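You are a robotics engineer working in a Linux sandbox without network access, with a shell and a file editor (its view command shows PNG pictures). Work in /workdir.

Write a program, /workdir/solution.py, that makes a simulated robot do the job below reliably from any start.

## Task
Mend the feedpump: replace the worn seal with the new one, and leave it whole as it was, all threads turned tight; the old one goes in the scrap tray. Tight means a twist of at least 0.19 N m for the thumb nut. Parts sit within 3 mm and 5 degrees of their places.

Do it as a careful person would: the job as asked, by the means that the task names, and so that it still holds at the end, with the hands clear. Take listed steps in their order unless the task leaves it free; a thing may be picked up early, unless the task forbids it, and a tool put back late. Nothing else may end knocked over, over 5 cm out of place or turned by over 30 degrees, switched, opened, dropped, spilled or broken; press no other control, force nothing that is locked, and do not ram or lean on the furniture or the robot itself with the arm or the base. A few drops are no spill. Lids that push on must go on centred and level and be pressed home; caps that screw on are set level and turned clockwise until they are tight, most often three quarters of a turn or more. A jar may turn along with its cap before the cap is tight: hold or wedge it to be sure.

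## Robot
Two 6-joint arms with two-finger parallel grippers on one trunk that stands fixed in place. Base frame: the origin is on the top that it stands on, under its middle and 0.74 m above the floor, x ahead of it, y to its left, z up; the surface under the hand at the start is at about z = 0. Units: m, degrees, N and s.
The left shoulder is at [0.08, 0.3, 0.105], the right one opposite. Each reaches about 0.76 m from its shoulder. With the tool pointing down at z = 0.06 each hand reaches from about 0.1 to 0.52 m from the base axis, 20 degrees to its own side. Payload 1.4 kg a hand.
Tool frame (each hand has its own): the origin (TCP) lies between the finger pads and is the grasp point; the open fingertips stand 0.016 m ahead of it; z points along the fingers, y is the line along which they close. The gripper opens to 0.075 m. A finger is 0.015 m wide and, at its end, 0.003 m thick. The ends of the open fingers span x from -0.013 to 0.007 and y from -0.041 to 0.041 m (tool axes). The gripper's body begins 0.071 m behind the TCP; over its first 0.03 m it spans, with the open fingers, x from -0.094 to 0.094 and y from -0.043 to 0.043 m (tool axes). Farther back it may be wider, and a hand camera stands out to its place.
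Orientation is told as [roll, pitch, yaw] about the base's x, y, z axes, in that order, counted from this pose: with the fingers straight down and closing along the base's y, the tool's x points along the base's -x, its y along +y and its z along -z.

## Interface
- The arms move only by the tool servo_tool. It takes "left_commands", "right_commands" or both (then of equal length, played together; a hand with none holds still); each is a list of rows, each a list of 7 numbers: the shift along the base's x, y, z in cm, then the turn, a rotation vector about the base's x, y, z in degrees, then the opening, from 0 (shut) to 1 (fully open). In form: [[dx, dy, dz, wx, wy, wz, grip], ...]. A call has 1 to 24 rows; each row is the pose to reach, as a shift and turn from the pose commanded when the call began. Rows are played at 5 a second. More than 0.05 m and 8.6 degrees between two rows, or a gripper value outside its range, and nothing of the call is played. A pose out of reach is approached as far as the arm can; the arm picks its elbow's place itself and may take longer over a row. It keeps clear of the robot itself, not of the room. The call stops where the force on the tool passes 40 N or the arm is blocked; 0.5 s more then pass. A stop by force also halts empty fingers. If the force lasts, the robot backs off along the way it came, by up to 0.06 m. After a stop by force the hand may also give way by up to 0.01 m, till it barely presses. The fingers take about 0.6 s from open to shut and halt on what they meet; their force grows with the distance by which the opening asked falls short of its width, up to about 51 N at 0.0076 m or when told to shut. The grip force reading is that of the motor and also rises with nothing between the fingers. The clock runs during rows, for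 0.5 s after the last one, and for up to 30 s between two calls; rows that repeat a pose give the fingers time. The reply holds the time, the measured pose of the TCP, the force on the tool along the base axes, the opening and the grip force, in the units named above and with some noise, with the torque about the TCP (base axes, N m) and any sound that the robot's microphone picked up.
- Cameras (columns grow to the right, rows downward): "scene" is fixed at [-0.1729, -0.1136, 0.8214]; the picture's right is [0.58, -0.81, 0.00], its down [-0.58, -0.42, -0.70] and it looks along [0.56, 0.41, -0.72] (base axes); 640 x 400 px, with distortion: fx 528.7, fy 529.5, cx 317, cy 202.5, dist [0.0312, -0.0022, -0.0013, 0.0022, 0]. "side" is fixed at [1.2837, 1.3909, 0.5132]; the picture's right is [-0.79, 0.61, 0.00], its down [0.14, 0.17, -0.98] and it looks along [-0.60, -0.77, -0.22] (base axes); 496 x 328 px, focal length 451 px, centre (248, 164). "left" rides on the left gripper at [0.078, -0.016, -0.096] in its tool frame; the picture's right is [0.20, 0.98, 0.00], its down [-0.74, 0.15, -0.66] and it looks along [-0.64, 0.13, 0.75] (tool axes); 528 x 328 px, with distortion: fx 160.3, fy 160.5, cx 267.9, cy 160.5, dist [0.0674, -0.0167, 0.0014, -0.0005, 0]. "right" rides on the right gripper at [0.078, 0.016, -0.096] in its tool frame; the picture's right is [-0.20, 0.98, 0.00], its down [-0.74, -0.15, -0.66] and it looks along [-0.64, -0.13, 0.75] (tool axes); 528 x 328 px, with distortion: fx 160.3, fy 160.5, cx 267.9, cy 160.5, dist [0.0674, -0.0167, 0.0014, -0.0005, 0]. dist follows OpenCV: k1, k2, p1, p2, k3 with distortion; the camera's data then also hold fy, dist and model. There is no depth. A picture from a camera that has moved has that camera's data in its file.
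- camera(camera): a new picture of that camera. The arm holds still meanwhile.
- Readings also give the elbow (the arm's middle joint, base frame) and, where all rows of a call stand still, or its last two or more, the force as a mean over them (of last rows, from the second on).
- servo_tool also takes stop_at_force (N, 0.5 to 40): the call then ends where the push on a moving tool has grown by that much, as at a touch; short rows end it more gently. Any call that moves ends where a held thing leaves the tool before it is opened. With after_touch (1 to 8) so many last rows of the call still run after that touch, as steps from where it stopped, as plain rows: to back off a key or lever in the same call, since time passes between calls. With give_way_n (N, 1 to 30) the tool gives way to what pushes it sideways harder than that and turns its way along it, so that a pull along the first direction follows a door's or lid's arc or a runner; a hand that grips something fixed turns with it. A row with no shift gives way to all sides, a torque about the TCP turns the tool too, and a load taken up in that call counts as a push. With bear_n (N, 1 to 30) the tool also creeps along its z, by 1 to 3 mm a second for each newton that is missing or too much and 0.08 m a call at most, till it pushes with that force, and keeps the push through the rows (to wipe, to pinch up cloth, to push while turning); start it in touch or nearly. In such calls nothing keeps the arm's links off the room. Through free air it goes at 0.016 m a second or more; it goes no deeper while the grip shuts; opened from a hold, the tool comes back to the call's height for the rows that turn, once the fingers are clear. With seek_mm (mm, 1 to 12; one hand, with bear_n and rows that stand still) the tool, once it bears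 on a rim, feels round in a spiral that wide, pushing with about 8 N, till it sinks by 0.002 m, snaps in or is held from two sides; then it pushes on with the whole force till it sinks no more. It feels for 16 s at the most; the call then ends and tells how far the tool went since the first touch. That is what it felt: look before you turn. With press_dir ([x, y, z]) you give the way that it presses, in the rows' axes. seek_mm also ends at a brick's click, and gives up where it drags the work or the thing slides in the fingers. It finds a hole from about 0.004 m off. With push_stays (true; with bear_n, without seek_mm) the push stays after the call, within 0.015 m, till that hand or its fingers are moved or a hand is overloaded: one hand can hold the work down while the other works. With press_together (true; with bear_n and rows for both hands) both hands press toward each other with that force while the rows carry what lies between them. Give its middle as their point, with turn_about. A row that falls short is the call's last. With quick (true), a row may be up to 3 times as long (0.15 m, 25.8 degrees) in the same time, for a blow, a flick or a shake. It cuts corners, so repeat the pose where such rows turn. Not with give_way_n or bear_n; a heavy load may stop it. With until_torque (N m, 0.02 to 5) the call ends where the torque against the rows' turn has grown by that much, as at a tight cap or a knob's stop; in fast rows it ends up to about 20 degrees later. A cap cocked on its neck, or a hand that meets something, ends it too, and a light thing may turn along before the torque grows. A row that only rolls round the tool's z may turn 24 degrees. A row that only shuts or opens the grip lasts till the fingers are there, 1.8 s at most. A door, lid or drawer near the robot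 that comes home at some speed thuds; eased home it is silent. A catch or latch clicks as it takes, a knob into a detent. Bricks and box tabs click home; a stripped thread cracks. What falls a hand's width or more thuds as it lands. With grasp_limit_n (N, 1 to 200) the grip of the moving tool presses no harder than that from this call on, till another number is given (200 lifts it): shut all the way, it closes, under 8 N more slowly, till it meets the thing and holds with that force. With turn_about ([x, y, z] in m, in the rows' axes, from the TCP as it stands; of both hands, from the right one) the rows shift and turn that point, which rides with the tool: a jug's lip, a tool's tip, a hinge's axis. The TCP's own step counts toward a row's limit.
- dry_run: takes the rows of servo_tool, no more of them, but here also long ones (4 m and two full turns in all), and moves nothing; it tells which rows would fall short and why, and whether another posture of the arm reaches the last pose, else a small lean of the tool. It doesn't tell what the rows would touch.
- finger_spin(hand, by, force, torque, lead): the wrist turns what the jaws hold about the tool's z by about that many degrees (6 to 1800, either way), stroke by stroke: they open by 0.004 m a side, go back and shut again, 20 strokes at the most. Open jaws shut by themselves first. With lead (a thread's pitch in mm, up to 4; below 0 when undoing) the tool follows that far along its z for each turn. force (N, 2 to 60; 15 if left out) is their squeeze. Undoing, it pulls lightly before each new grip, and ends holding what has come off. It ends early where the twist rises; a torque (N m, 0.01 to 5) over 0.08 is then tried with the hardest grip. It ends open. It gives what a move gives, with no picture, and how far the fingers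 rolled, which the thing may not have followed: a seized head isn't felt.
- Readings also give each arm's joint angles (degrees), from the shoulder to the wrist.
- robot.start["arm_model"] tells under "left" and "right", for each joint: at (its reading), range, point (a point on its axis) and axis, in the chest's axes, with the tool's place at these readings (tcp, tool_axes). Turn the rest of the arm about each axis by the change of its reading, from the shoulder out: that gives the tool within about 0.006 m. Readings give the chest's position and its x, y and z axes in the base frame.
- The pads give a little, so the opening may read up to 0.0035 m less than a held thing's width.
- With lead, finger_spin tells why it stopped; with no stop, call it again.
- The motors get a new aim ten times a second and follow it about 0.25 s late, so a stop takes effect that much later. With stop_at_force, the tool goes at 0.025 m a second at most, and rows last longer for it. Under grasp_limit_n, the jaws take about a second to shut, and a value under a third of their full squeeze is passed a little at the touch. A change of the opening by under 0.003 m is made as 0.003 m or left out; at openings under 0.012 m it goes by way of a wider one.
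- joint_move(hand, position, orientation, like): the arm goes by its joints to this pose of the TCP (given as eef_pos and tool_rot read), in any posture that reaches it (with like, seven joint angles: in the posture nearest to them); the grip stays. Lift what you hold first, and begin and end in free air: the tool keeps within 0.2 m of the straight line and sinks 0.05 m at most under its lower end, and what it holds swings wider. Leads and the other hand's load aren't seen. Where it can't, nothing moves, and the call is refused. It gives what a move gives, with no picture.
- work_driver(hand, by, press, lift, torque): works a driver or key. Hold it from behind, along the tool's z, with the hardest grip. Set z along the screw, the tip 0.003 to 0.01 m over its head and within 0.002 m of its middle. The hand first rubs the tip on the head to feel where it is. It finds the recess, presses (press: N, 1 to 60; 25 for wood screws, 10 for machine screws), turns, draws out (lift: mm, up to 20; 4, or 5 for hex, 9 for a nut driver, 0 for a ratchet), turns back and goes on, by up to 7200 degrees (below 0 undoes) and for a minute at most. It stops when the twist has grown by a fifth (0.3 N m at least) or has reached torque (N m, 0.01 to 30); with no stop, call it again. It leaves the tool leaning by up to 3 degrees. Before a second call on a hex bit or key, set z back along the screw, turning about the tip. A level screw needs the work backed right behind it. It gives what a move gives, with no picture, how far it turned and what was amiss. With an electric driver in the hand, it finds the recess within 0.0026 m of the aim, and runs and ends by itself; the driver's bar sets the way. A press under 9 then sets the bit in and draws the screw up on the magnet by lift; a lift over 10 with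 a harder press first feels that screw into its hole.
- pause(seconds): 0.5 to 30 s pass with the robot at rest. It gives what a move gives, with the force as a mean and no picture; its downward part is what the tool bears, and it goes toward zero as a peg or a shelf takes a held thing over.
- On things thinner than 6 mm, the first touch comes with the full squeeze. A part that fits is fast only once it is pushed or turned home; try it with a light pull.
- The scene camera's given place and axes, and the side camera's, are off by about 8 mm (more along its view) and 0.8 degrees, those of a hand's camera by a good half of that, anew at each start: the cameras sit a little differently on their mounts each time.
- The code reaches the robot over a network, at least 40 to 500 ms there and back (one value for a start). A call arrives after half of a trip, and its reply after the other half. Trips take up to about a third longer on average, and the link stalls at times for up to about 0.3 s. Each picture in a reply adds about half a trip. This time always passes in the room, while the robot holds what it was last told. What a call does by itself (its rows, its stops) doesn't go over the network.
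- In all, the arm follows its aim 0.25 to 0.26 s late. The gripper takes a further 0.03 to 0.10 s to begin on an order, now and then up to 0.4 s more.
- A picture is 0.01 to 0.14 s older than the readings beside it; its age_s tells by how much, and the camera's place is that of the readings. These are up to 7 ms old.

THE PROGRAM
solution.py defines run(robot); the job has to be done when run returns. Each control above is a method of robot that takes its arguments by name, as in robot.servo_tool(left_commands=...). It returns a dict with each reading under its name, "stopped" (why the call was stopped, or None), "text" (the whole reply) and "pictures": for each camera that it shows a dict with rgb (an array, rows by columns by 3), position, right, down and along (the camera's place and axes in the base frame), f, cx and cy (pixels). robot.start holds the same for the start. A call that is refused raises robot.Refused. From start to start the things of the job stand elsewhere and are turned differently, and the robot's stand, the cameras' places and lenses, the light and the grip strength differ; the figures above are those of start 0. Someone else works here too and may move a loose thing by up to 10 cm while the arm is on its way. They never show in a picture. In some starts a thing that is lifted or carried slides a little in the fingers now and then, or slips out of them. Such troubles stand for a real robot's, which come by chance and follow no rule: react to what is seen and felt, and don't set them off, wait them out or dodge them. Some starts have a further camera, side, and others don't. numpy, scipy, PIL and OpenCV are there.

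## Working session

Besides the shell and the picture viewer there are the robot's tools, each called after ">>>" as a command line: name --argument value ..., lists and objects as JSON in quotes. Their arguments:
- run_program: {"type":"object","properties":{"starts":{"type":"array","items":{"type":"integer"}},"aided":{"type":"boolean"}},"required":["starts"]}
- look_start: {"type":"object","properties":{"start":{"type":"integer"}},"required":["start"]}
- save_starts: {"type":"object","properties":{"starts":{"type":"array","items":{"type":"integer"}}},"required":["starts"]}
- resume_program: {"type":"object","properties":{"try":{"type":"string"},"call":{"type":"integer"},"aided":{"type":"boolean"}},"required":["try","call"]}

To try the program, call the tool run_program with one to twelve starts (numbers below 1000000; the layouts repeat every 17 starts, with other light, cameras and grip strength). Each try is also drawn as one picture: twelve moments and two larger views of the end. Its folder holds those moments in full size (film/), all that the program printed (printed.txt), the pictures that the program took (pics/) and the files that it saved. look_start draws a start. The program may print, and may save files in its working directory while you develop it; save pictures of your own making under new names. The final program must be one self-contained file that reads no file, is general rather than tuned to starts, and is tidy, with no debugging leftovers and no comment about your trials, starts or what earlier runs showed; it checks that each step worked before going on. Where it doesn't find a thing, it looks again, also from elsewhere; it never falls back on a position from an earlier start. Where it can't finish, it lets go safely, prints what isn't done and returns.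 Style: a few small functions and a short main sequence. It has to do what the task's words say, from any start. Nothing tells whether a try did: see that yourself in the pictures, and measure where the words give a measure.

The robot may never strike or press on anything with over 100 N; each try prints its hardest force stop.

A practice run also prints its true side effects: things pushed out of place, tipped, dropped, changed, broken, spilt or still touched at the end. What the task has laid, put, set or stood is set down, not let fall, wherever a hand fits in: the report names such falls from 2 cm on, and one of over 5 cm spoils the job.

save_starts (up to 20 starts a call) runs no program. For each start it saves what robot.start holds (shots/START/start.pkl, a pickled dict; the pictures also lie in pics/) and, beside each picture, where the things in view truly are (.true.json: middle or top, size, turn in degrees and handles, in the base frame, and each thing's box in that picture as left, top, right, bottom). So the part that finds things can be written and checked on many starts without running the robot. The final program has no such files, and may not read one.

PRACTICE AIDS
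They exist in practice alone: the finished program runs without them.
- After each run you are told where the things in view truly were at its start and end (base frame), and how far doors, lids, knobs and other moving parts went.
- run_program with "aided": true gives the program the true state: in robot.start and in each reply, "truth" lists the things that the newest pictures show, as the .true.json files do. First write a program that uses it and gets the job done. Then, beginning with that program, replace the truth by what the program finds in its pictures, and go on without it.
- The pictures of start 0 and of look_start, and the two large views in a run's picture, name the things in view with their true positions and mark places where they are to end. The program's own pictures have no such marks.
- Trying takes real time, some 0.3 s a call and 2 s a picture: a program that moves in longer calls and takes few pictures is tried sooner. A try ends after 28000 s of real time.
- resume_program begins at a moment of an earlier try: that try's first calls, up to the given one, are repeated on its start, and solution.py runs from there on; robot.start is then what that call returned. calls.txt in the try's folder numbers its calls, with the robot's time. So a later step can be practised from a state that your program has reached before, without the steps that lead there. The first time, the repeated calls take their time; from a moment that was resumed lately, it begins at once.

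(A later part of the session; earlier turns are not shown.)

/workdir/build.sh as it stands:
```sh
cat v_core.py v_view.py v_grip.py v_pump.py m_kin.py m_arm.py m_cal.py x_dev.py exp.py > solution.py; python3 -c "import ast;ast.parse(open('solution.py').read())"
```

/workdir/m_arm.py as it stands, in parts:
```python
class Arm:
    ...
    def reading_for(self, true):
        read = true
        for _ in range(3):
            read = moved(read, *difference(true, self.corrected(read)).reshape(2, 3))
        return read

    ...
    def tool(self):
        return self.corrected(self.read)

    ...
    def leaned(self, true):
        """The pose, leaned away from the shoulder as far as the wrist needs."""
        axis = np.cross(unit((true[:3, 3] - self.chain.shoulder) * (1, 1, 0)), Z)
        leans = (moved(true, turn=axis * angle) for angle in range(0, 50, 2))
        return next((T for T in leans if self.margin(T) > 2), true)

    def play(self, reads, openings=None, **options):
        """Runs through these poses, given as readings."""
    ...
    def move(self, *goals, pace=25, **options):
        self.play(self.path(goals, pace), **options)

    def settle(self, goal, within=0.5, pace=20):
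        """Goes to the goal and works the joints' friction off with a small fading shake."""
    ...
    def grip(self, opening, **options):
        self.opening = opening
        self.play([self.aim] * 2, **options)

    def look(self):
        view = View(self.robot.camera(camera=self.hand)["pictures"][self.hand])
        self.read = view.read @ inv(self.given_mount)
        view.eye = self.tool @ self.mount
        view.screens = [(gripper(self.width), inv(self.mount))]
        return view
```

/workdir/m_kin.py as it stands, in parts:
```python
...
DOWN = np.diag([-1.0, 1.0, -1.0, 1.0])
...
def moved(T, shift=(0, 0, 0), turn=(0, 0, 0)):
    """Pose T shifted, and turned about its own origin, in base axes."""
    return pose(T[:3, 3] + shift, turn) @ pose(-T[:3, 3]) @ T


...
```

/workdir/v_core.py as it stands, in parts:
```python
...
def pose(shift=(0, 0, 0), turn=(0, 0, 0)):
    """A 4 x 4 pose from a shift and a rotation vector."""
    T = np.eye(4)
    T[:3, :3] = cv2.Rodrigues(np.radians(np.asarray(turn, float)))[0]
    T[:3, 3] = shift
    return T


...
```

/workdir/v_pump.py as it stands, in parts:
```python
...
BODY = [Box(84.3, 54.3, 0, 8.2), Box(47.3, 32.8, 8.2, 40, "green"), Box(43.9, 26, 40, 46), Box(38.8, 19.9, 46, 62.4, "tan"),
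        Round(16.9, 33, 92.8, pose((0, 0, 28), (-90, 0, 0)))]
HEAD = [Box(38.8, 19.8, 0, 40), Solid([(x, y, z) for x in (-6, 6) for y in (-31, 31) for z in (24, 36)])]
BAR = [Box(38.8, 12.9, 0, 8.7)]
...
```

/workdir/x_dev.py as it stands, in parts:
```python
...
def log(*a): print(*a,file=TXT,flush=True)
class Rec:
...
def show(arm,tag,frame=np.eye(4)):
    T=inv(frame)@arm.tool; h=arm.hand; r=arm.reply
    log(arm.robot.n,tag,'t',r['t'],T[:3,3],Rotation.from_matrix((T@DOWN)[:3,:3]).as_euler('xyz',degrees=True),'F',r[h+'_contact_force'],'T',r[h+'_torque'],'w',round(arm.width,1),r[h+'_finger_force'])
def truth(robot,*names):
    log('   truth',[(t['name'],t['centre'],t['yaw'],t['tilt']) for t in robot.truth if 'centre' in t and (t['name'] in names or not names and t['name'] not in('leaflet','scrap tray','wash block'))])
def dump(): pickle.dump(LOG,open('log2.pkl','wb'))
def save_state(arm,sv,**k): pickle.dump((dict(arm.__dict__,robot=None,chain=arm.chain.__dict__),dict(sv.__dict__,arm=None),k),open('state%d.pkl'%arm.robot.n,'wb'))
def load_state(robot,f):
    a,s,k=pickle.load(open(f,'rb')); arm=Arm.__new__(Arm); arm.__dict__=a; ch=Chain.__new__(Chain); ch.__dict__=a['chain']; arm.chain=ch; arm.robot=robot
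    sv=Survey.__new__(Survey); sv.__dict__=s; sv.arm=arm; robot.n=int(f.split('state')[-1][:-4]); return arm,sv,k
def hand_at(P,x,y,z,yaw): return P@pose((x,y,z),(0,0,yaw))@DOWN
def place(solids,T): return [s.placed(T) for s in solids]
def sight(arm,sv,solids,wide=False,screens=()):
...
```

>>> resume_program --try "008_start1" --call 91 --aided true

```text
start 1: the program crashed; ended at 290 s after 29 calls; force stops 0; side effects: none; picture: runs/009_start1/film.png
truly, at the start (base frame, m): wash block middle [0.322, 0.202, 0.054], turned -135.0 degrees; new seal middle [0.398, 0.379, 0.005], turned -47.0 degrees; pump head middle [0.322, 0.202, 0.082], turned -135.0 degrees; clamp bar middle [0.322, 0.202, 0.107], turned -135.0 degrees; thumb nut middle [0.342, 0.221, 0.117], turned -135.0 degrees; thumb nut middle [0.302, 0.182, 0.117], turned -135.0 degrees; pmp scrap top [0.18, 0.06, 0.004], turned -135.0 degrees; scrap tray middle [0.18, 0.06, 0.013], turned -135.0 degrees; leaflet middle [0.526, -0.042, 0.133], turned -144.0 degrees
truly, at the end (base frame, m): wash block middle [0.322, 0.202, 0.054], turned -135.0 degrees; new seal middle [0.398, 0.379, 0.005], turned -47.0 degrees; pump head middle [0.322, 0.202, 0.082], turned -135.0 degrees; clamp bar middle [0.322, 0.202, 0.107], turned -135.0 degrees; thumb nut middle [0.342, 0.221, 0.117], turned -135.0 degrees; thumb nut middle [0.302, 0.182, 0.123], turned 175.0 degrees; pmp scrap top [0.18, 0.06, 0.004], turned -135.0 degrees; scrap tray middle [0.18, 0.06, 0.013], turned -135.0 degrees; leaflet middle [0.526, -0.042, 0.133], turned -144.0 degrees
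Traceback (most recent call last):
  File "solution.py", line 543, in run
    try: main(robot)
         ~~~~^^^^^^^
  File "solution.py", line 559, in main
    arm.play([R[0]]*2+R[1:],[22]+[38]*10,quick=True); show(arm,'back',sv.pump); log('real',time.time()-t)
    ~~~~~~~~^^^^^^^^^^^^^^^^^^^^^^^^^^^^^^^^^^^^^^^^
  File "solution.py", line 437, in play
    self.note(self.robot.servo_tool(**{self.hand + "_commands": [[float(v) for v in row] for row in rows]}, **options))
              ~~~~~~~~~~~~~~~~~~~~~^^^^^^^^^^^^^^^^^^^^^^^^^^^^^^^^^^^^^^^^^^^^^^^^^^^^^^^^^^^^^^^^^^^^^^^^^^^^^^^^^^^
  File "solution.py", line 508, in call
    r=getattr(s.robot,name)(**k); s.n+=1
Refused: row 1 steps farther than a row can; nothing moved
```

```bash
cd /workdir; cat runs/009*/log.txt; ls runs/009*
```

```text
95 pull t 223.4 [ 27.47  -1.02 133.88] [   1.07   -0.38 -140.72] F [-0.9, -0.7, -5.2] T [-0.08, -0.2, -0.05] w 24.5 27.0
96   sight q=0.67 change [-0.47  0.4   0.36 -0.34  0.12  0.07] bias [ 0.77 -0.13  0.22  0.3   0.09  0.01]
   truth [('thumb nut', [0.342, 0.221, 0.117], -135.0, 0), ('thumb nut', [0.302, 0.182, 0.121], 100.0, 0)]
97 back t 227.0 [ 25.9    0.05 134.01] [-0.55  0.1  10.55] F [2.6, -1.9, 1.6] T [0.05, 0.07, 0.0] w 38.5 0.0
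real 10.87539792060852
98 pull t 230.6 [ 27.96   0.55 134.24] [   1.05   -0.29 -140.66] F [-0.3, -0.8, -2.6] T [-0.06, -0.17, -0.06] w 24.5 31.2
99 back t 233.7 [ 26.29   1.09 135.52] [-0.44 -0.1  10.75] F [2.2, -0.1, 1.5] T [0.01, 0.03, 0.06] w 37.4 0.0
real 9.004573583602905
100 pull t 237.0 [ 27.94  -0.01 135.44] [   1.06   -0.49 -140.95] F [2.7, -0.2, -2.1] T [-0.06, -0.4, -0.09] w 24.5 31.4
101 back t 240.1 [ 26.77   0.44 136.61] [-0.35 -0.09 10.45] F [3.5, -1.6, 1.0] T [0.05, 0.04, 0.04] w 38.5 0.1
real 7.535903453826904
102 pull t 243.5 [ 27.01  -0.2  136.65] [   0.85   -0.59 -140.65] F [-1.2, 0.5, -3.2] T [-0.04, -0.28, -0.07] w 24.5 31.1
103   sight q=0.66 change [ 0.76  0.15  0.4  -0.15  0.08 -0.11] bias [ 0.34 -0.72  0.53  0.45  0.14 -0.09]
   truth [('thumb nut', [0.342, 0.221, 0.117], -135.0, 0), ('thumb nut', [0.302, 0.182, 0.123], 6.0, 0)]
104 back t 247.1 [ 26.67  -0.71 136.7 ] [-0.49  0.12 10.34] F [4.0, -1.8, 0.9] T [0.02, 0.0, 0.04] w 38.5 0.1
real 7.694170951843262
105 pull t 250.5 [ 28.67   0.76 136.83] [   1.21   -0.25 -140.67] F [-0.6, 0.4, -4.7] T [-0.09, -0.22, -0.02] w 24.5 30.6
106 back t 253.6 [ 27.22   1.03 137.61] [-0.38 -0.18 10.54] F [3.2, -1.8, 1.8] T [-0.01, 0.04, 0.05] w 37.4 0.0
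real 7.3010923862457275
107 pull t 257.1 [ 27.58  -0.15 141.34] [   0.51   -0.26 -140.36] F [-0.2, -0.8, -2.2] T [-0.03, -0.03, -0.01] w 24.5 32.5
108 back t 260.2 [ 27.63   0.61 138.01] [-0.47  0.01 10.64] F [3.9, -1.6, 1.3] T [-0.06, 0.03, 0.04] w 38.5 0.1
real 7.031741142272949
109 pull t 263.4 [ 27.94  -0.09 141.85] [   0.61   -0.36 -140.56] F [-1.1, -0.2, -3.4] T [0.03, -0.1, -0.02] w 24.5 27.4
110   sight q=0.69 change [-0.14 -0.08 -0.28 -0.02 -0.04 -0.  ] bias [ 0.36 -0.53  0.21  0.42  0.17 -0.09]
   truth [('thumb nut', [0.342, 0.221, 0.117], -135.0, 0), ('thumb nut', [0.302, 0.182, 0.128], -84.0, 1)]
111 back t 267.1 [ 26.9    0.81 139.55] [-0.4  -0.11 10.64] F [3.8, -1.8, 1.9] T [0.02, 0.06, 0.04] w 37.4 0.0
real 6.997405052185059
112 pull t 270.5 [ 27.82   0.54 142.38] [   0.65   -0.34 -140.56] F [0.7, 0.0, -2.2] T [0.02, -0.05, -0.03] w 24.8 31.8
113 back t 273.4 [ 26.85   1.31 139.76] [-0.4   0.09 10.64] F [3.6, -0.4, 1.4] T [0.0, 0.02, 0.05] w 37.8 0.1
real 5.59469747543335
114 pull t 276.8 [ 27.97   0.4  143.48] [   0.54   -0.33 -140.26] F [-0.4, 1.1, -2.2] T [-0.02, -0.08, -0.04] w 24.8 32.4
115 back t 279.9 [ 26.78  -0.68 140.31] [-0.71 -0.11 10.53] F [0.4, 0.5, -0.1] T [-0.02, 0.0, 0.06] w 37.8 0.2
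real 6.163253307342529
116 pull t 283.4 [ 27.69   0.54 144.79] [   0.35   -0.34 -140.46] F [1.5, -0.9, -1.3] T [0.02, -0.01, -0.01] w 24.8 36.1
117   sight q=0.67 change [ 0.65 -0.46  0.26  0.18 -0.1  -0.13] bias [-0.36 -0.6   0.41  0.21  0.1  -0.21]
   truth [('thumb nut', [0.342, 0.221, 0.117], -135.0, 0), ('thumb nut', [0.302, 0.182, 0.129], 174.0, 1)]
118 back t 286.9 [ 26.66   0.35 141.7 ] [-0.54 -0.14 10.4 ] F [2.7, -1.9, 1.5] T [0.06, 0.04, 0.03] w 37.8 0.1
real 9.681727647781372
   # 119 servo_tool stopped in row 8 (left hand): the held thing left the tool; the commanded pose is now the measured one ['stopped in row 8 (left hand): the held thing left the tool; the commanded pose is now the measured one']
119 pull t 290.0 [ 18.07  17.85 140.3 ] [ -1.51  -3.79 143.28] F [-0.6, -0.7, -0.4] T [0.0, -0.04, -0.02] w 22.4 0.0
calls.txt
film
film.png
log.txt
log2.pkl
pics
printed.txt
solution.py
```

```bash
cd /workdir
cat > x_ops.py <<'EOF'


def grip_pose(x,z,yaw,lean=0): return pose((x,0,z),(0,0,yaw))@DOWN@pose(turn=-lean*Y)@pose(-16*Z)
def stroke(arm,sv,x,z,A,lead):
    R=[arm.reading_for(hand_at(sv.pump,x,0,z+lead*(a-A[0])/360,a)) for a in A]
    arm.play([R[0]]*2+R[1:]+R[-1:]*2+R[-2::-1],[38]+[22]*(len(A)+1)+[38]*len(A),quick=True)
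def unscrew(arm,sv,x,solids):
    A=np.linspace(10,220,10); arm.opening=38
    arm.move(arm.leaned(hand_at(sv.pump,x,0,152,115)))
    arm.settle(hand_at(sv.pump,x,0,131,115)); sight(arm,sv,solids)
    arm.move(hand_at(sv.pump,x,0,131,60),hand_at(sv.pump,x,0,131,10)); z=131
    for k in range(11):
        stroke(arm,sv,x,z,A,1); z+=210/360
        if k in(0,10): show(arm,'back',sv.pump)
    for k in range(4):
        R=[arm.reading_for(hand_at(sv.pump,x,0,z,a)) for a in A[:6]]
        arm.play([R[0]]*2+R[1:]+R[-1:],[38]+[22]*7,quick=True); z0=arm.tool[2,3]
        arm.move(arm.leaned(hand_at(sv.pump,x,0,z+10,A[5])),pace=4); show(arm,'pull',sv.pump)
        if arm.tool[2,3]-z0>3.5: break
        arm.play([R[-1]]*2+R[-2::-1],[22]+[38]*6,quick=True)
    arm.settle(arm.leaned(hand_at(sv.pump,x,0,z+16,A[5]))); show(arm,'off',sv.pump)
def set_down(arm,sv,T,name):
    arm.move(arm.leaned(moved(T,Z*(arm.tool[2,3]-T[2,3]))),moved(T,Z*25)); arm.settle(moved(T,Z*10),within=2); arm.look()
    arm.move(moved(T,-Z*6),pace=3); show(arm,'down',sv.pump); log('   expected z',T[2,3]); rest=arm.tool
    arm.move(moved(rest,-Z*1)); arm.grip(arm.width+14); show(arm,'open',sv.pump); arm.move(moved(T,Z*30),pace=10); arm.look(); truth(arm.robot,name)
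    arm.move(arm.leaned(moved(T,Z*(165-T[2,3]))))
    return rest
def lift_off(arm,sv,at,G,width,rise,solids,name):
    T=sv.pump@at@G; arm.opening=width+14
    arm.move(arm.leaned(moved(T,Z*(165-T[2,3])))); arm.settle(arm.leaned(moved(T,Z*25))); sight(arm,sv,solids)
    arm.settle(T,pace=8); sight(arm,sv,solids); show(arm,'pre',sv.pump); arm.grip(0); show(arm,'shut',sv.pump); arm.look(); truth(arm.robot,name)
    for h in np.linspace(0,rise,5)[1:]:
        arm.move(moved(T,Z*h),pace=4); show(arm,'lift %d'%h,sv.pump)
    arm.settle(moved(T,Z*rise)); arm.look(); truth(arm.robot,name)
EOF
cat > exp.py <<'EOF'
def run(robot):
    robot=Rec(robot)
    try: main(robot)
    finally: dump()
def main(robot):
    arm,sv,_=load_state(robot,'/workdir/runs/007_start1/state22.pkl')
    robot.ctx=lambda:(arm.tool,sv.pump,arm.mount,arm.width)
    S=BODY+place(HEAD,pose(Z*62.2))+place(BAR,pose(Z*102.1)); rests={}
    arm.move(hand_at(sv.pump,28,0,152,115))
    for x,spot in ((28,(-135,-20)),(-28,(-135,35))):
        unscrew(arm,sv,x,S); sight(arm,sv,S); truth(robot,'thumb nut')
        arm.move(arm.leaned(moved(arm.tool,Z*12)))
        rests[x]=set_down(arm,sv,hand_at(sv.pump,*spot,20,90),'thumb nut')
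    save_state(arm,sv,rests=rests)
    G=grip_pose(4,3.5,180,15)
    lift_off(arm,sv,pose(Z*102.1),G,26,36,S,'clamp bar')
    rests['bar']=set_down(arm,sv,sv.pump@pose((-75,-110,0))@G,'clamp bar')
    S=BODY+place(HEAD,pose(Z*62.2))
    for a in [(0,0,160,90),(0,-40,150,115),(0,0,150,150)]:
        arm.move(arm.leaned(hand_at(sv.pump,*a))); sight(arm,sv,S)
    save_state(arm,sv,rests=rests)
    G=grip_pose(21,19,180,20)
    lift_off(arm,sv,pose(Z*62.2),G,40,78,S,'pump head')
    rests['head']=set_down(arm,sv,sv.pump@pose((35,-120,0))@G,'pump head')
    arm.opening=75
    for a in [(0,0,150,90),(0,-30,145,115),(0,0,145,150),(-20,0,145,180),(20,0,145,180),(0,35,145,90)]:
        arm.move(arm.leaned(hand_at(sv.pump,*a))); sight(arm,sv,BODY); truth(robot)
    log(robot.truth)
    save_state(arm,sv,rests=rests)
EOF
sed -i 's/x_dev.py/x_dev.py x_ops.py/' build.sh; sh build.sh
```

```text
(no output)
```

>>> resume_program --try "007_start1" --call 22 --aided true

```text
start 1: the program ran to its end; ended at 374 s after 138 calls; force stops 0; side effects: none; picture: runs/010_start1/film.png
truly, at the start (base frame, m): wash block middle [0.322, 0.202, 0.054], turned -135.0 degrees; new seal middle [0.398, 0.379, 0.005], turned -47.0 degrees; pump head middle [0.322, 0.202, 0.082], turned -135.0 degrees; clamp bar middle [0.322, 0.202, 0.107], turned -135.0 degrees; thumb nut middle [0.342, 0.221, 0.117], turned -135.0 degrees; thumb nut middle [0.302, 0.182, 0.117], turned -135.0 degrees; pmp scrap top [0.18, 0.06, 0.004], turned -135.0 degrees; scrap tray middle [0.18, 0.06, 0.013], turned -135.0 degrees; leaflet middle [0.526, -0.042, 0.133], turned -144.0 degrees
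truly, at the end (base frame, m): wash block middle [0.322, 0.202, 0.054], turned -135.0 degrees; support ring middle [0.322, 0.202, 0.066], turned -135.0 degrees; new seal middle [0.398, 0.379, 0.005], turned -47.0 degrees; seal collar middle [0.322, 0.202, 0.085], turned -135.0 degrees; pump head middle [0.214, 0.262, 0.02], turned -135.0 degrees; clamp bar middle [0.298, 0.334, 0.005], turned -135.0 degrees; thumb nut middle [0.444, 0.272, 0.007], turned 85.0 degrees; thumb nut middle [0.404, 0.311, 0.007], turned 84.0 degrees; worn seal middle [0.322, 0.202, 0.075], turned -135.0 degrees; pmp scrap top [0.18, 0.06, 0.004], turned -135.0 degrees; scrap tray middle [0.18, 0.06, 0.013], turned -135.0 degrees; leaflet middle [0.526, -0.042, 0.133], turned -144.0 degrees
```

```bash
cd /workdir; cat runs/010*/log.txt | cut -c1-900; ls runs/010*
```

```text
26   sight q=0.68 change [-0.79 -0.19 -0.03  0.09 -0.09  0.  ] bias [ 0.34  0.65 -0.01 -0.08 -0.09  0.03]
28 back t 63.7 [ 25.27   0.96 130.7 ] [-0.46  0.24 10.76] F [2.9, -2.1, 0.0] T [0.01, 0.0, 0.04] w 38.5 0.1
38 back t 119.7 [ 26.25  -0.92 136.57] [-0.56  0.33 10.76] F [2.6, -1.0, 1.6] T [0.04, 0.06, 0.05] w 38.5 0.0
40 pull t 123.4 [ 28.36  -0.67 146.14] [  0.33  -0.41 126.09] F [-2.0, 1.1, -2.2] T [-0.01, -0.06, -0.06] w 24.8 31.4
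42 off t 129.5 [ 27.76   0.04 152.91] [  0.11  -0.02 126.58] F [0.0, 0.5, -1.0] T [0.01, -0.03, -0.02] w 24.8 31.1
43   sight q=0.63 change [ 0.78  0.76 -0.33 -0.13  0.23 -0.02] bias [ 0.3  -0.39 -0.29  0.15 -0.14  0.01]
   truth [('thumb nut', [0.342, 0.221, 0.117], -135.0, 0), ('thumb nut', [0.304, 0.181, 0.14], 121.0, 1)]
48 down t 138.8 [-136.11  -19.32   19.74] [ 0.33 -0.58 90.25] F [-1.7, 0.3, 3.0] T [0.03, -0.06, 0.01] w 24.5 31.4
   expected z 20.0
50 open t 140.9 [-135.75  -18.97   20.34] [ 0.34 -0.67 90.15] F [1.5, 0.1, 0.4] T [0.02, 0.04, 0.01] w 38.5 0.1
   truth [('thumb nut', [0.342, 0.221, 0.117], -135.0, 0), ('thumb nut', [0.404, 0.311, 0.007], 84.0, 0)]
58   sight q=0.68 change [-0.4  -1.45  0.07  0.2  -0.57  0.01] bias [-0.33  0.58 -0.1  -0.37  0.1   0.02]
60 back t 164.7 [-30.49  -1.24 131.99] [-0.88  0.13 10.56] F [3.0, -1.5, 1.9] T [0.03, 0.02, 0.07] w 38.5 0.2
70 back t 220.7 [-30.15  -1.5  136.76] [-0.97 -0.27 10.64] F [0.3, 0.5, -0.2] T [0.03, -0.02, 0.05] w 37.4 0.1
72 pull t 224.7 [-28.22   0.4  147.91] [  0.37  -0.85 126.39] F [0.0, -0.4, -1.4] T [-0.01, -0.04, -0.04] w 24.8 33.1
73 off t 227.7 [-28.13   0.27 153.04] [  0.14  -0.15 126.58] F [-1.0, 0.4, -2.0] T [0.0, -0.06, 0.01] w 24.8 33.0
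74   sight q=0.66 change [-0.05  0.66  0.57 -0.01  0.09 -0.06] bias [ 0.17  0.15  0.41 -0.28  0.04 -0.04]
   truth [('thumb nut', [0.346, 0.221, 0.141], 121.0, 2), ('thumb nut', [0.404, 0.311, 0.007], 84.0, 0)]
79 down t 236.5 [-134.92   34.77   20.69] [ 0.18 -0.12 90.12] F [1.0, -0.6, 1.0] T [0.02, 0.03, 0.01] w 24.8 33.0
   expected z 20.0
81 open t 238.6 [-134.77   34.9    20.99] [ 0.19 -0.22 90.12] F [0.7, 0.1, 0.0] T [0.01, 0.02, -0.01] w 38.8 0.0
   truth [('thumb nut', [0.444, 0.272, 0.007], 85.0, 0), ('thumb nut', [0.404, 0.311, 0.007], 84.0, 0)]
89   sight q=0.71 change [ 1.22 -0.1  -0.75 -0.55  0.28  0.09] bias [-0.44 -0.56 -0.23  0.22  0.14  0.04]
93   sight q=0.70 change [ 0.05  0.21 -0.04 -0.02  0.08 -0.13] bias [-0.17 -0.67 -0.21  0.23  0.05 -0.09]
93 pre t 264.1 [  8.48   0.98 121.1 ] [  -0.03  -15.02 -179.53] F [-0.4, 0.1, -1.4] T [-0.01, 0.02, 0.04] w 38.8 0.0
94 shut t 265.9 [  8.52   0.36 120.95] [   0.01  -14.99 -179.66] F [-0.2, 0.1, 0.0] T [0.01, 0.02, 0.02] w 24.8 56.0
   truth [('clamp bar', [0.322, 0.201, 0.107], -134.0, 0)]
96 lift 9 t 267.3 [  7.98   0.17 128.25] [  -0.    -14.99 -179.36] F [-1.8, 1.0, -2.2] T [0.0, -0.04, -0.01] w 24.8 56.1
97 lift 18 t 268.5 [  8.58   0.4  138.06] [   0.    -15.09 -179.46] F [-1.9, 1.0, -1.8] T [0.0, -0.04, -0.04] w 24.8 56.4
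98 lift 27 t 269.8 [  7.54   1.4  146.58] [  -0.2   -15.1  -179.26] F [-3.2, 0.9, -3.4] T [-0.03, -0.04, -0.02] w 24.8 56.3
99 lift 36 t 271.1 [  7.49   1.28 155.38] [  -0.3   -15.1  -179.26] F [-1.8, 0.1, -2.3] T [-0.04, -0.05, 0.0] w 24.8 56.1
   truth [('clamp bar', [0.322, 0.201, 0.143], -134.0, 0)]
108 down t 291.3 [ -67.96 -109.39   18.55] [ -0.15 -15.45 179.94] F [-0.7, 0.6, 5.0] T [0.0, 0.07, 0.02] w 24.8 55.7
   expected z 18.95481322062509
110 open t 293.3 [ -68.23 -109.4    18.76] [  -0.25  -15.55 -179.96] F [0.0, -0.5, 0.9] T [-0.03, 0.02, 0.01] w 38.8 0.0
   truth [('clamp bar', [0.298, 0.334, 0.005], -135.0, 0)]
115   sight q=0.73 change [-2.41 -0.63  0.19  0.09 -0.04  0.35] bias [ 1.01  1.39 -0.03  0.13  0.02  0.25]
117   sight q=0.74 change [ 1.58  0.69  0.68  0.   -0.37 -0.37] bias [ 0.34 -0.21  0.6  -0.12  0.26 -0.11]
119   sight q=0.70 change [ 0.49 -0.21 -0.44  0.05  0.19 -0.08] bias [-0.14 -0.36  0.14 -0.03  0.08 -0.19]
124   sight q=0.73 change [ 0.14 -0.25 -0.26 -0.22  0.23  0.26] bias [-0.34 -0.2  -0.12  0.23  0.03  0.06]
128   sight q=0.68 change [ 0.18  0.4   0.24 -0.05  0.07 -0.03] bias [-0.14 -0.5   0.06  0.28 -0.    0.01]
128 pre t 325.4 [26.72 -0.02 96.22] [   0.33  -20.03 -179.82] F [0.0, 0.6, -1.1] T [-0.02, -0.01, 0.0] w 53.9 0.1
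129 shut t 327.0 [26.45  0.13 96.43] [   0.24  -20.06 -179.95] F [2.1, -1.5, 0.5] T [0.11, 0.07, -0.05] w 39.9 56.6
   truth [('pump head', [0.322, 0.202, 0.082], -135.0, 0)]
131 lift 19 t 328.9 [ 26.84  -0.58 107.51] [   0.52  -19.84 -179.86] F [-1.6, 0.3, -6.7] T [-0.1, -0.02, 0.05] w 39.9 55.8
132 lift 39 t 330.5 [ 26.67  -0.5  127.91] [   0.62  -19.84 -179.86] F [-3.2, 1.7, -7.4] T [-0.08, -0.01, 0.03] w 39.9 56.0
133 lift 58 t 332.1 [ 27.2   -0.4  148.31] [   0.52  -19.84 -179.86] F [-2.0, 1.2, -6.3] T [-0.06, 0.0, -0.01] w 39.9 55.7
134 lift 78 t 333.8 [ 27.53  -3.22 166.87] [  1.22 -19.51 179.93] F [-1.6, 1.2, -6.5] T [-0.08, 0.01, -0.01] w 39.9 56.6
   truth [('pump head', [0.32, 0.202, 0.16], -135.0, 0)]
143 down t 354.0 [  60.69 -119.29   33.69] [  -0.52  -20.23 -179.64] F [-0.9, -1.3, 2.4] T [-0.03, 0.25, 0.06] w 39.9 56.6
   expected z 34.035081932574535
145 open t 356.0 [  60.05 -117.4    35.42] [  -1.41  -20.47 -179.32] F [0.1, -0.9, -1.0] T [-0.07, 0.06, -0.03] w 53.9 0.0
   truth [('pump head', [0.214, 0.262, 0.02], -135.0, 0)]
150   sight q=0.71 change [-1.53 -0.65  0.29  0.02 -0.28  0.27] bias [0.46 0.98 0.32 0.06 0.17 0.27]
   truth [('support ring', [0.322, 0.202, 0.066], -135.0, 0), ('new seal', [0.398, 0.379, 0.005], -47.0, 0), ('seal collar', [0.322, 0.202, 0.085], -135.0, 0), ('pump head', [0.214, 0.262, 0.02], -135.0, 0), ('clamp bar', [0.298, 0.334, 0.005], -135.0, 0), ('thumb nut', [0.444, 0.272, 0.007], 85.0, 0), ('thumb nut', [0.404, 0.311, 0.007], 84.0, 0), ('worn seal', [0.322, 0.202, 0.075], -135.0, 0)]
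152   sight q=0.71 change [ 0.86  0.41  0.3  -0.02 -0.3  -0.39] bias [ 0.11  0.08  0.59 -0.13  0.38 -0.11]
   truth [('support ring', [0.322, 0.202, 0.066], -135.0, 0), ('new seal', [0.398, 0.379, 0.005], -47.0, 0), ('seal collar', [0.322, 0.202, 0.085], -135.0, 0), ('pump head', [0.214, 0.262, 0.02], -135.0, 0), ('clamp bar', [0.298, 0.334, 0.005], -135.0, 0), ('thumb nut', [0.444, 0.272, 0.007], 85.0, 0), ('thumb nut', [0.404, 0.311, 0.007], 84.0, 0), ('worn seal', [0.322, 0.202, 0.075], -135.0, 0)]
154   sight q=0.71 change [ 0.85  0.59 -0.45  0.21  0.17 -0.17] bias [-0.08 -0.88  0.1  -0.13  0.09 -0.27]
   truth [('support ring', [0.322, 0.202, 0.066], -135.0, 0), ('new seal', [0.398, 0.379, 0.005], -47.0, 0), ('seal collar', [0.322, 0.202, 0.085], -135.0, 0), ('pump head', [0.214, 0.262, 0.02], -135.0, 0), ('clamp bar', [0.298, 0.334, 0.005], -135.0, 0), ('thumb nut', [0.444, 0.272, 0.007], 85.0, 0), ('thumb nut', [0.404, 0.311, 0.007], 84.0, 0), ('worn seal', [0.322, 0.202, 0.075], -135.0, 0)]
156   sight q=0.78 change [-0.32  0.64  0.04 -0.16  0.35  0.05] bias [ 0.52 -0.89  0.1   0.2  -0.05 -0.2 ]
   truth [('support ring', [0.322, 0.202, 0.066], -135.0, 0), ('new seal', [0.398, 0.379, 0.005], -47.0, 0), ('seal collar', [0.322, 0.202, 0.085], -135.0, 0), ('pump head', [0.214, 0.262, 0.02], -135.0, 0), ('clamp bar', [0.298, 0.334, 0.005], -135.0, 0), ('thumb nut', [0.444, 0.272, 0.007], 85.0, 0), ('thumb nut', [0.404, 0.311, 0.007], 84.0, 0), ('worn seal', [0.322, 0.202, 0.075], -135.0, 0)]
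158   sight q=0.77 change [-1.74 -1.13 -0.   -0.15 -0.06  0.38] bias [0.91 1.05 0.1  0.24 0.08 0.16]
   truth [('support ring', [0.322, 0.202, 0.066], -135.0, 0), ('new seal', [0.398, 0.379, 0.005], -47.0, 0), ('seal collar', [0.322, 0.202, 0.085], -135.0, 0), ('pump head', [0.214, 0.262, 0.02], -135.0, 0), ('clamp bar', [0.298, 0.334, 0.005], -135.0, 0), ('thumb nut', [0.444, 0.272, 0.007], 85.0, 0), ('thumb nut', [0.404, 0.311, 0.007], 84.0, 0), ('worn seal', [0.322, 0.202, 0.075], -135.0, 0)]
160   sight q=0.73 change [ 0.17 -0.77 -0.44  0.39 -0.14  0.1 ] bias [ 0.16  1.35 -0.3  -0.12 -0.08  0.25]
   truth [('support ring', [0.322, 0.202, 0.066], -135.0, 0), ('new seal', [0.398, 0.379, 0.005], -47.0, 0), ('seal collar', [0.322, 0.202, 0.085], -135.0, 0), ('pump head', [0.214, 0.262, 0.02], -135.0, 0), ('clamp bar', [0.298, 0.334, 0.005], -135.0, 0), ('thumb nut', [0.444, 0.272, 0.007], 85.0, 0), ('thumb nut', [0.404, 0.311, 0.007], 84.0, 0), ('worn seal', [0.322, 0.202, 0.075], -135.0, 0)]
[{'name': 'wash block', 'centre': [0.322, 0.202, 0.054], 'size': [0.078, 0.04, 0.016], 'yaw': -135.0, 'tilt': 0, 'foot_top_z': [0.046, 0.062]}, {'name': 'support ring', 'centre': [0.322, 0.202, 0.066], 'size': [0.023, 0.023, 0.008], 'yaw': -135.0, 'tilt': 0, 'foot_top_z': [0.062, 0.07]}, {'name': 'new seal', 'centre': [0.398, 0.379, 0.005], 'size': [0.021, 0.021, 0.01], 'yaw': -47.0, 'tilt': 0, 'foot_top_z': [0.0, 0.01]}, {'name': 'seal collar', 'centre': [0.322, 0.202, 0.085], 'size': [0.022, 0.022, 0.009], 'yaw': -135.0, 'tilt': 0, 'foot_top_z': [0.08, 0.089]}, {'name': 'pump head', 'centre': [0.214, 0.262, 0.02], 'size': [0.078, 0.062, 0.04], 'yaw': -135.0, 'tilt': 0, 'foot_top_z': [0.0, 0.04]}, {'name': 'clamp bar', 'centre': [0.298, 0.334, 0.005], 'size': [0.078, 0.026, 0.009],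 'yaw': -135.0, 'tilt': 0, 'foot_top_z': [0.0, 0.009]}, {'name': 'thumb nut', 'centre': [0.444, 0.272, 0.00
calls.txt
film
film.png
log.txt
log2.pkl
pics
printed.txt
solution.py
state119.pkl
state160.pkl
state84.pkl
```

```bash
cd /workdir && ls && cat build.sh && wc -l v_*.py m_*.py x_*.py exp.py
```

```text
an1.py
an2.py
ba0.py
ba1.py
ba2.py
build.sh
devlib.py
dv.py
exp.py
fing0.py
fing1.py
m_arm.py
m_cal.py
m_kin.py
mont.py
pics
runs
shots
solution.py
start0
tmp
v_core.py
v_grip.py
v_pump.py
v_view.py
x_dev.py
x_ops.py
cat v_core.py v_view.py v_grip.py v_pump.py m_kin.py m_arm.py m_cal.py x_dev.py x_ops.py exp.py > solution.py; python3 -c "import ast;ast.parse(open('solution.py').read())"
  119 v_core.py
   25 v_grip.py
    9 v_pump.py
  172 v_view.py
   92 m_arm.py
   23 m_cal.py
   57 m_kin.py
   42 x_dev.py
   34 x_ops.py
   29 exp.py
  602 total
```

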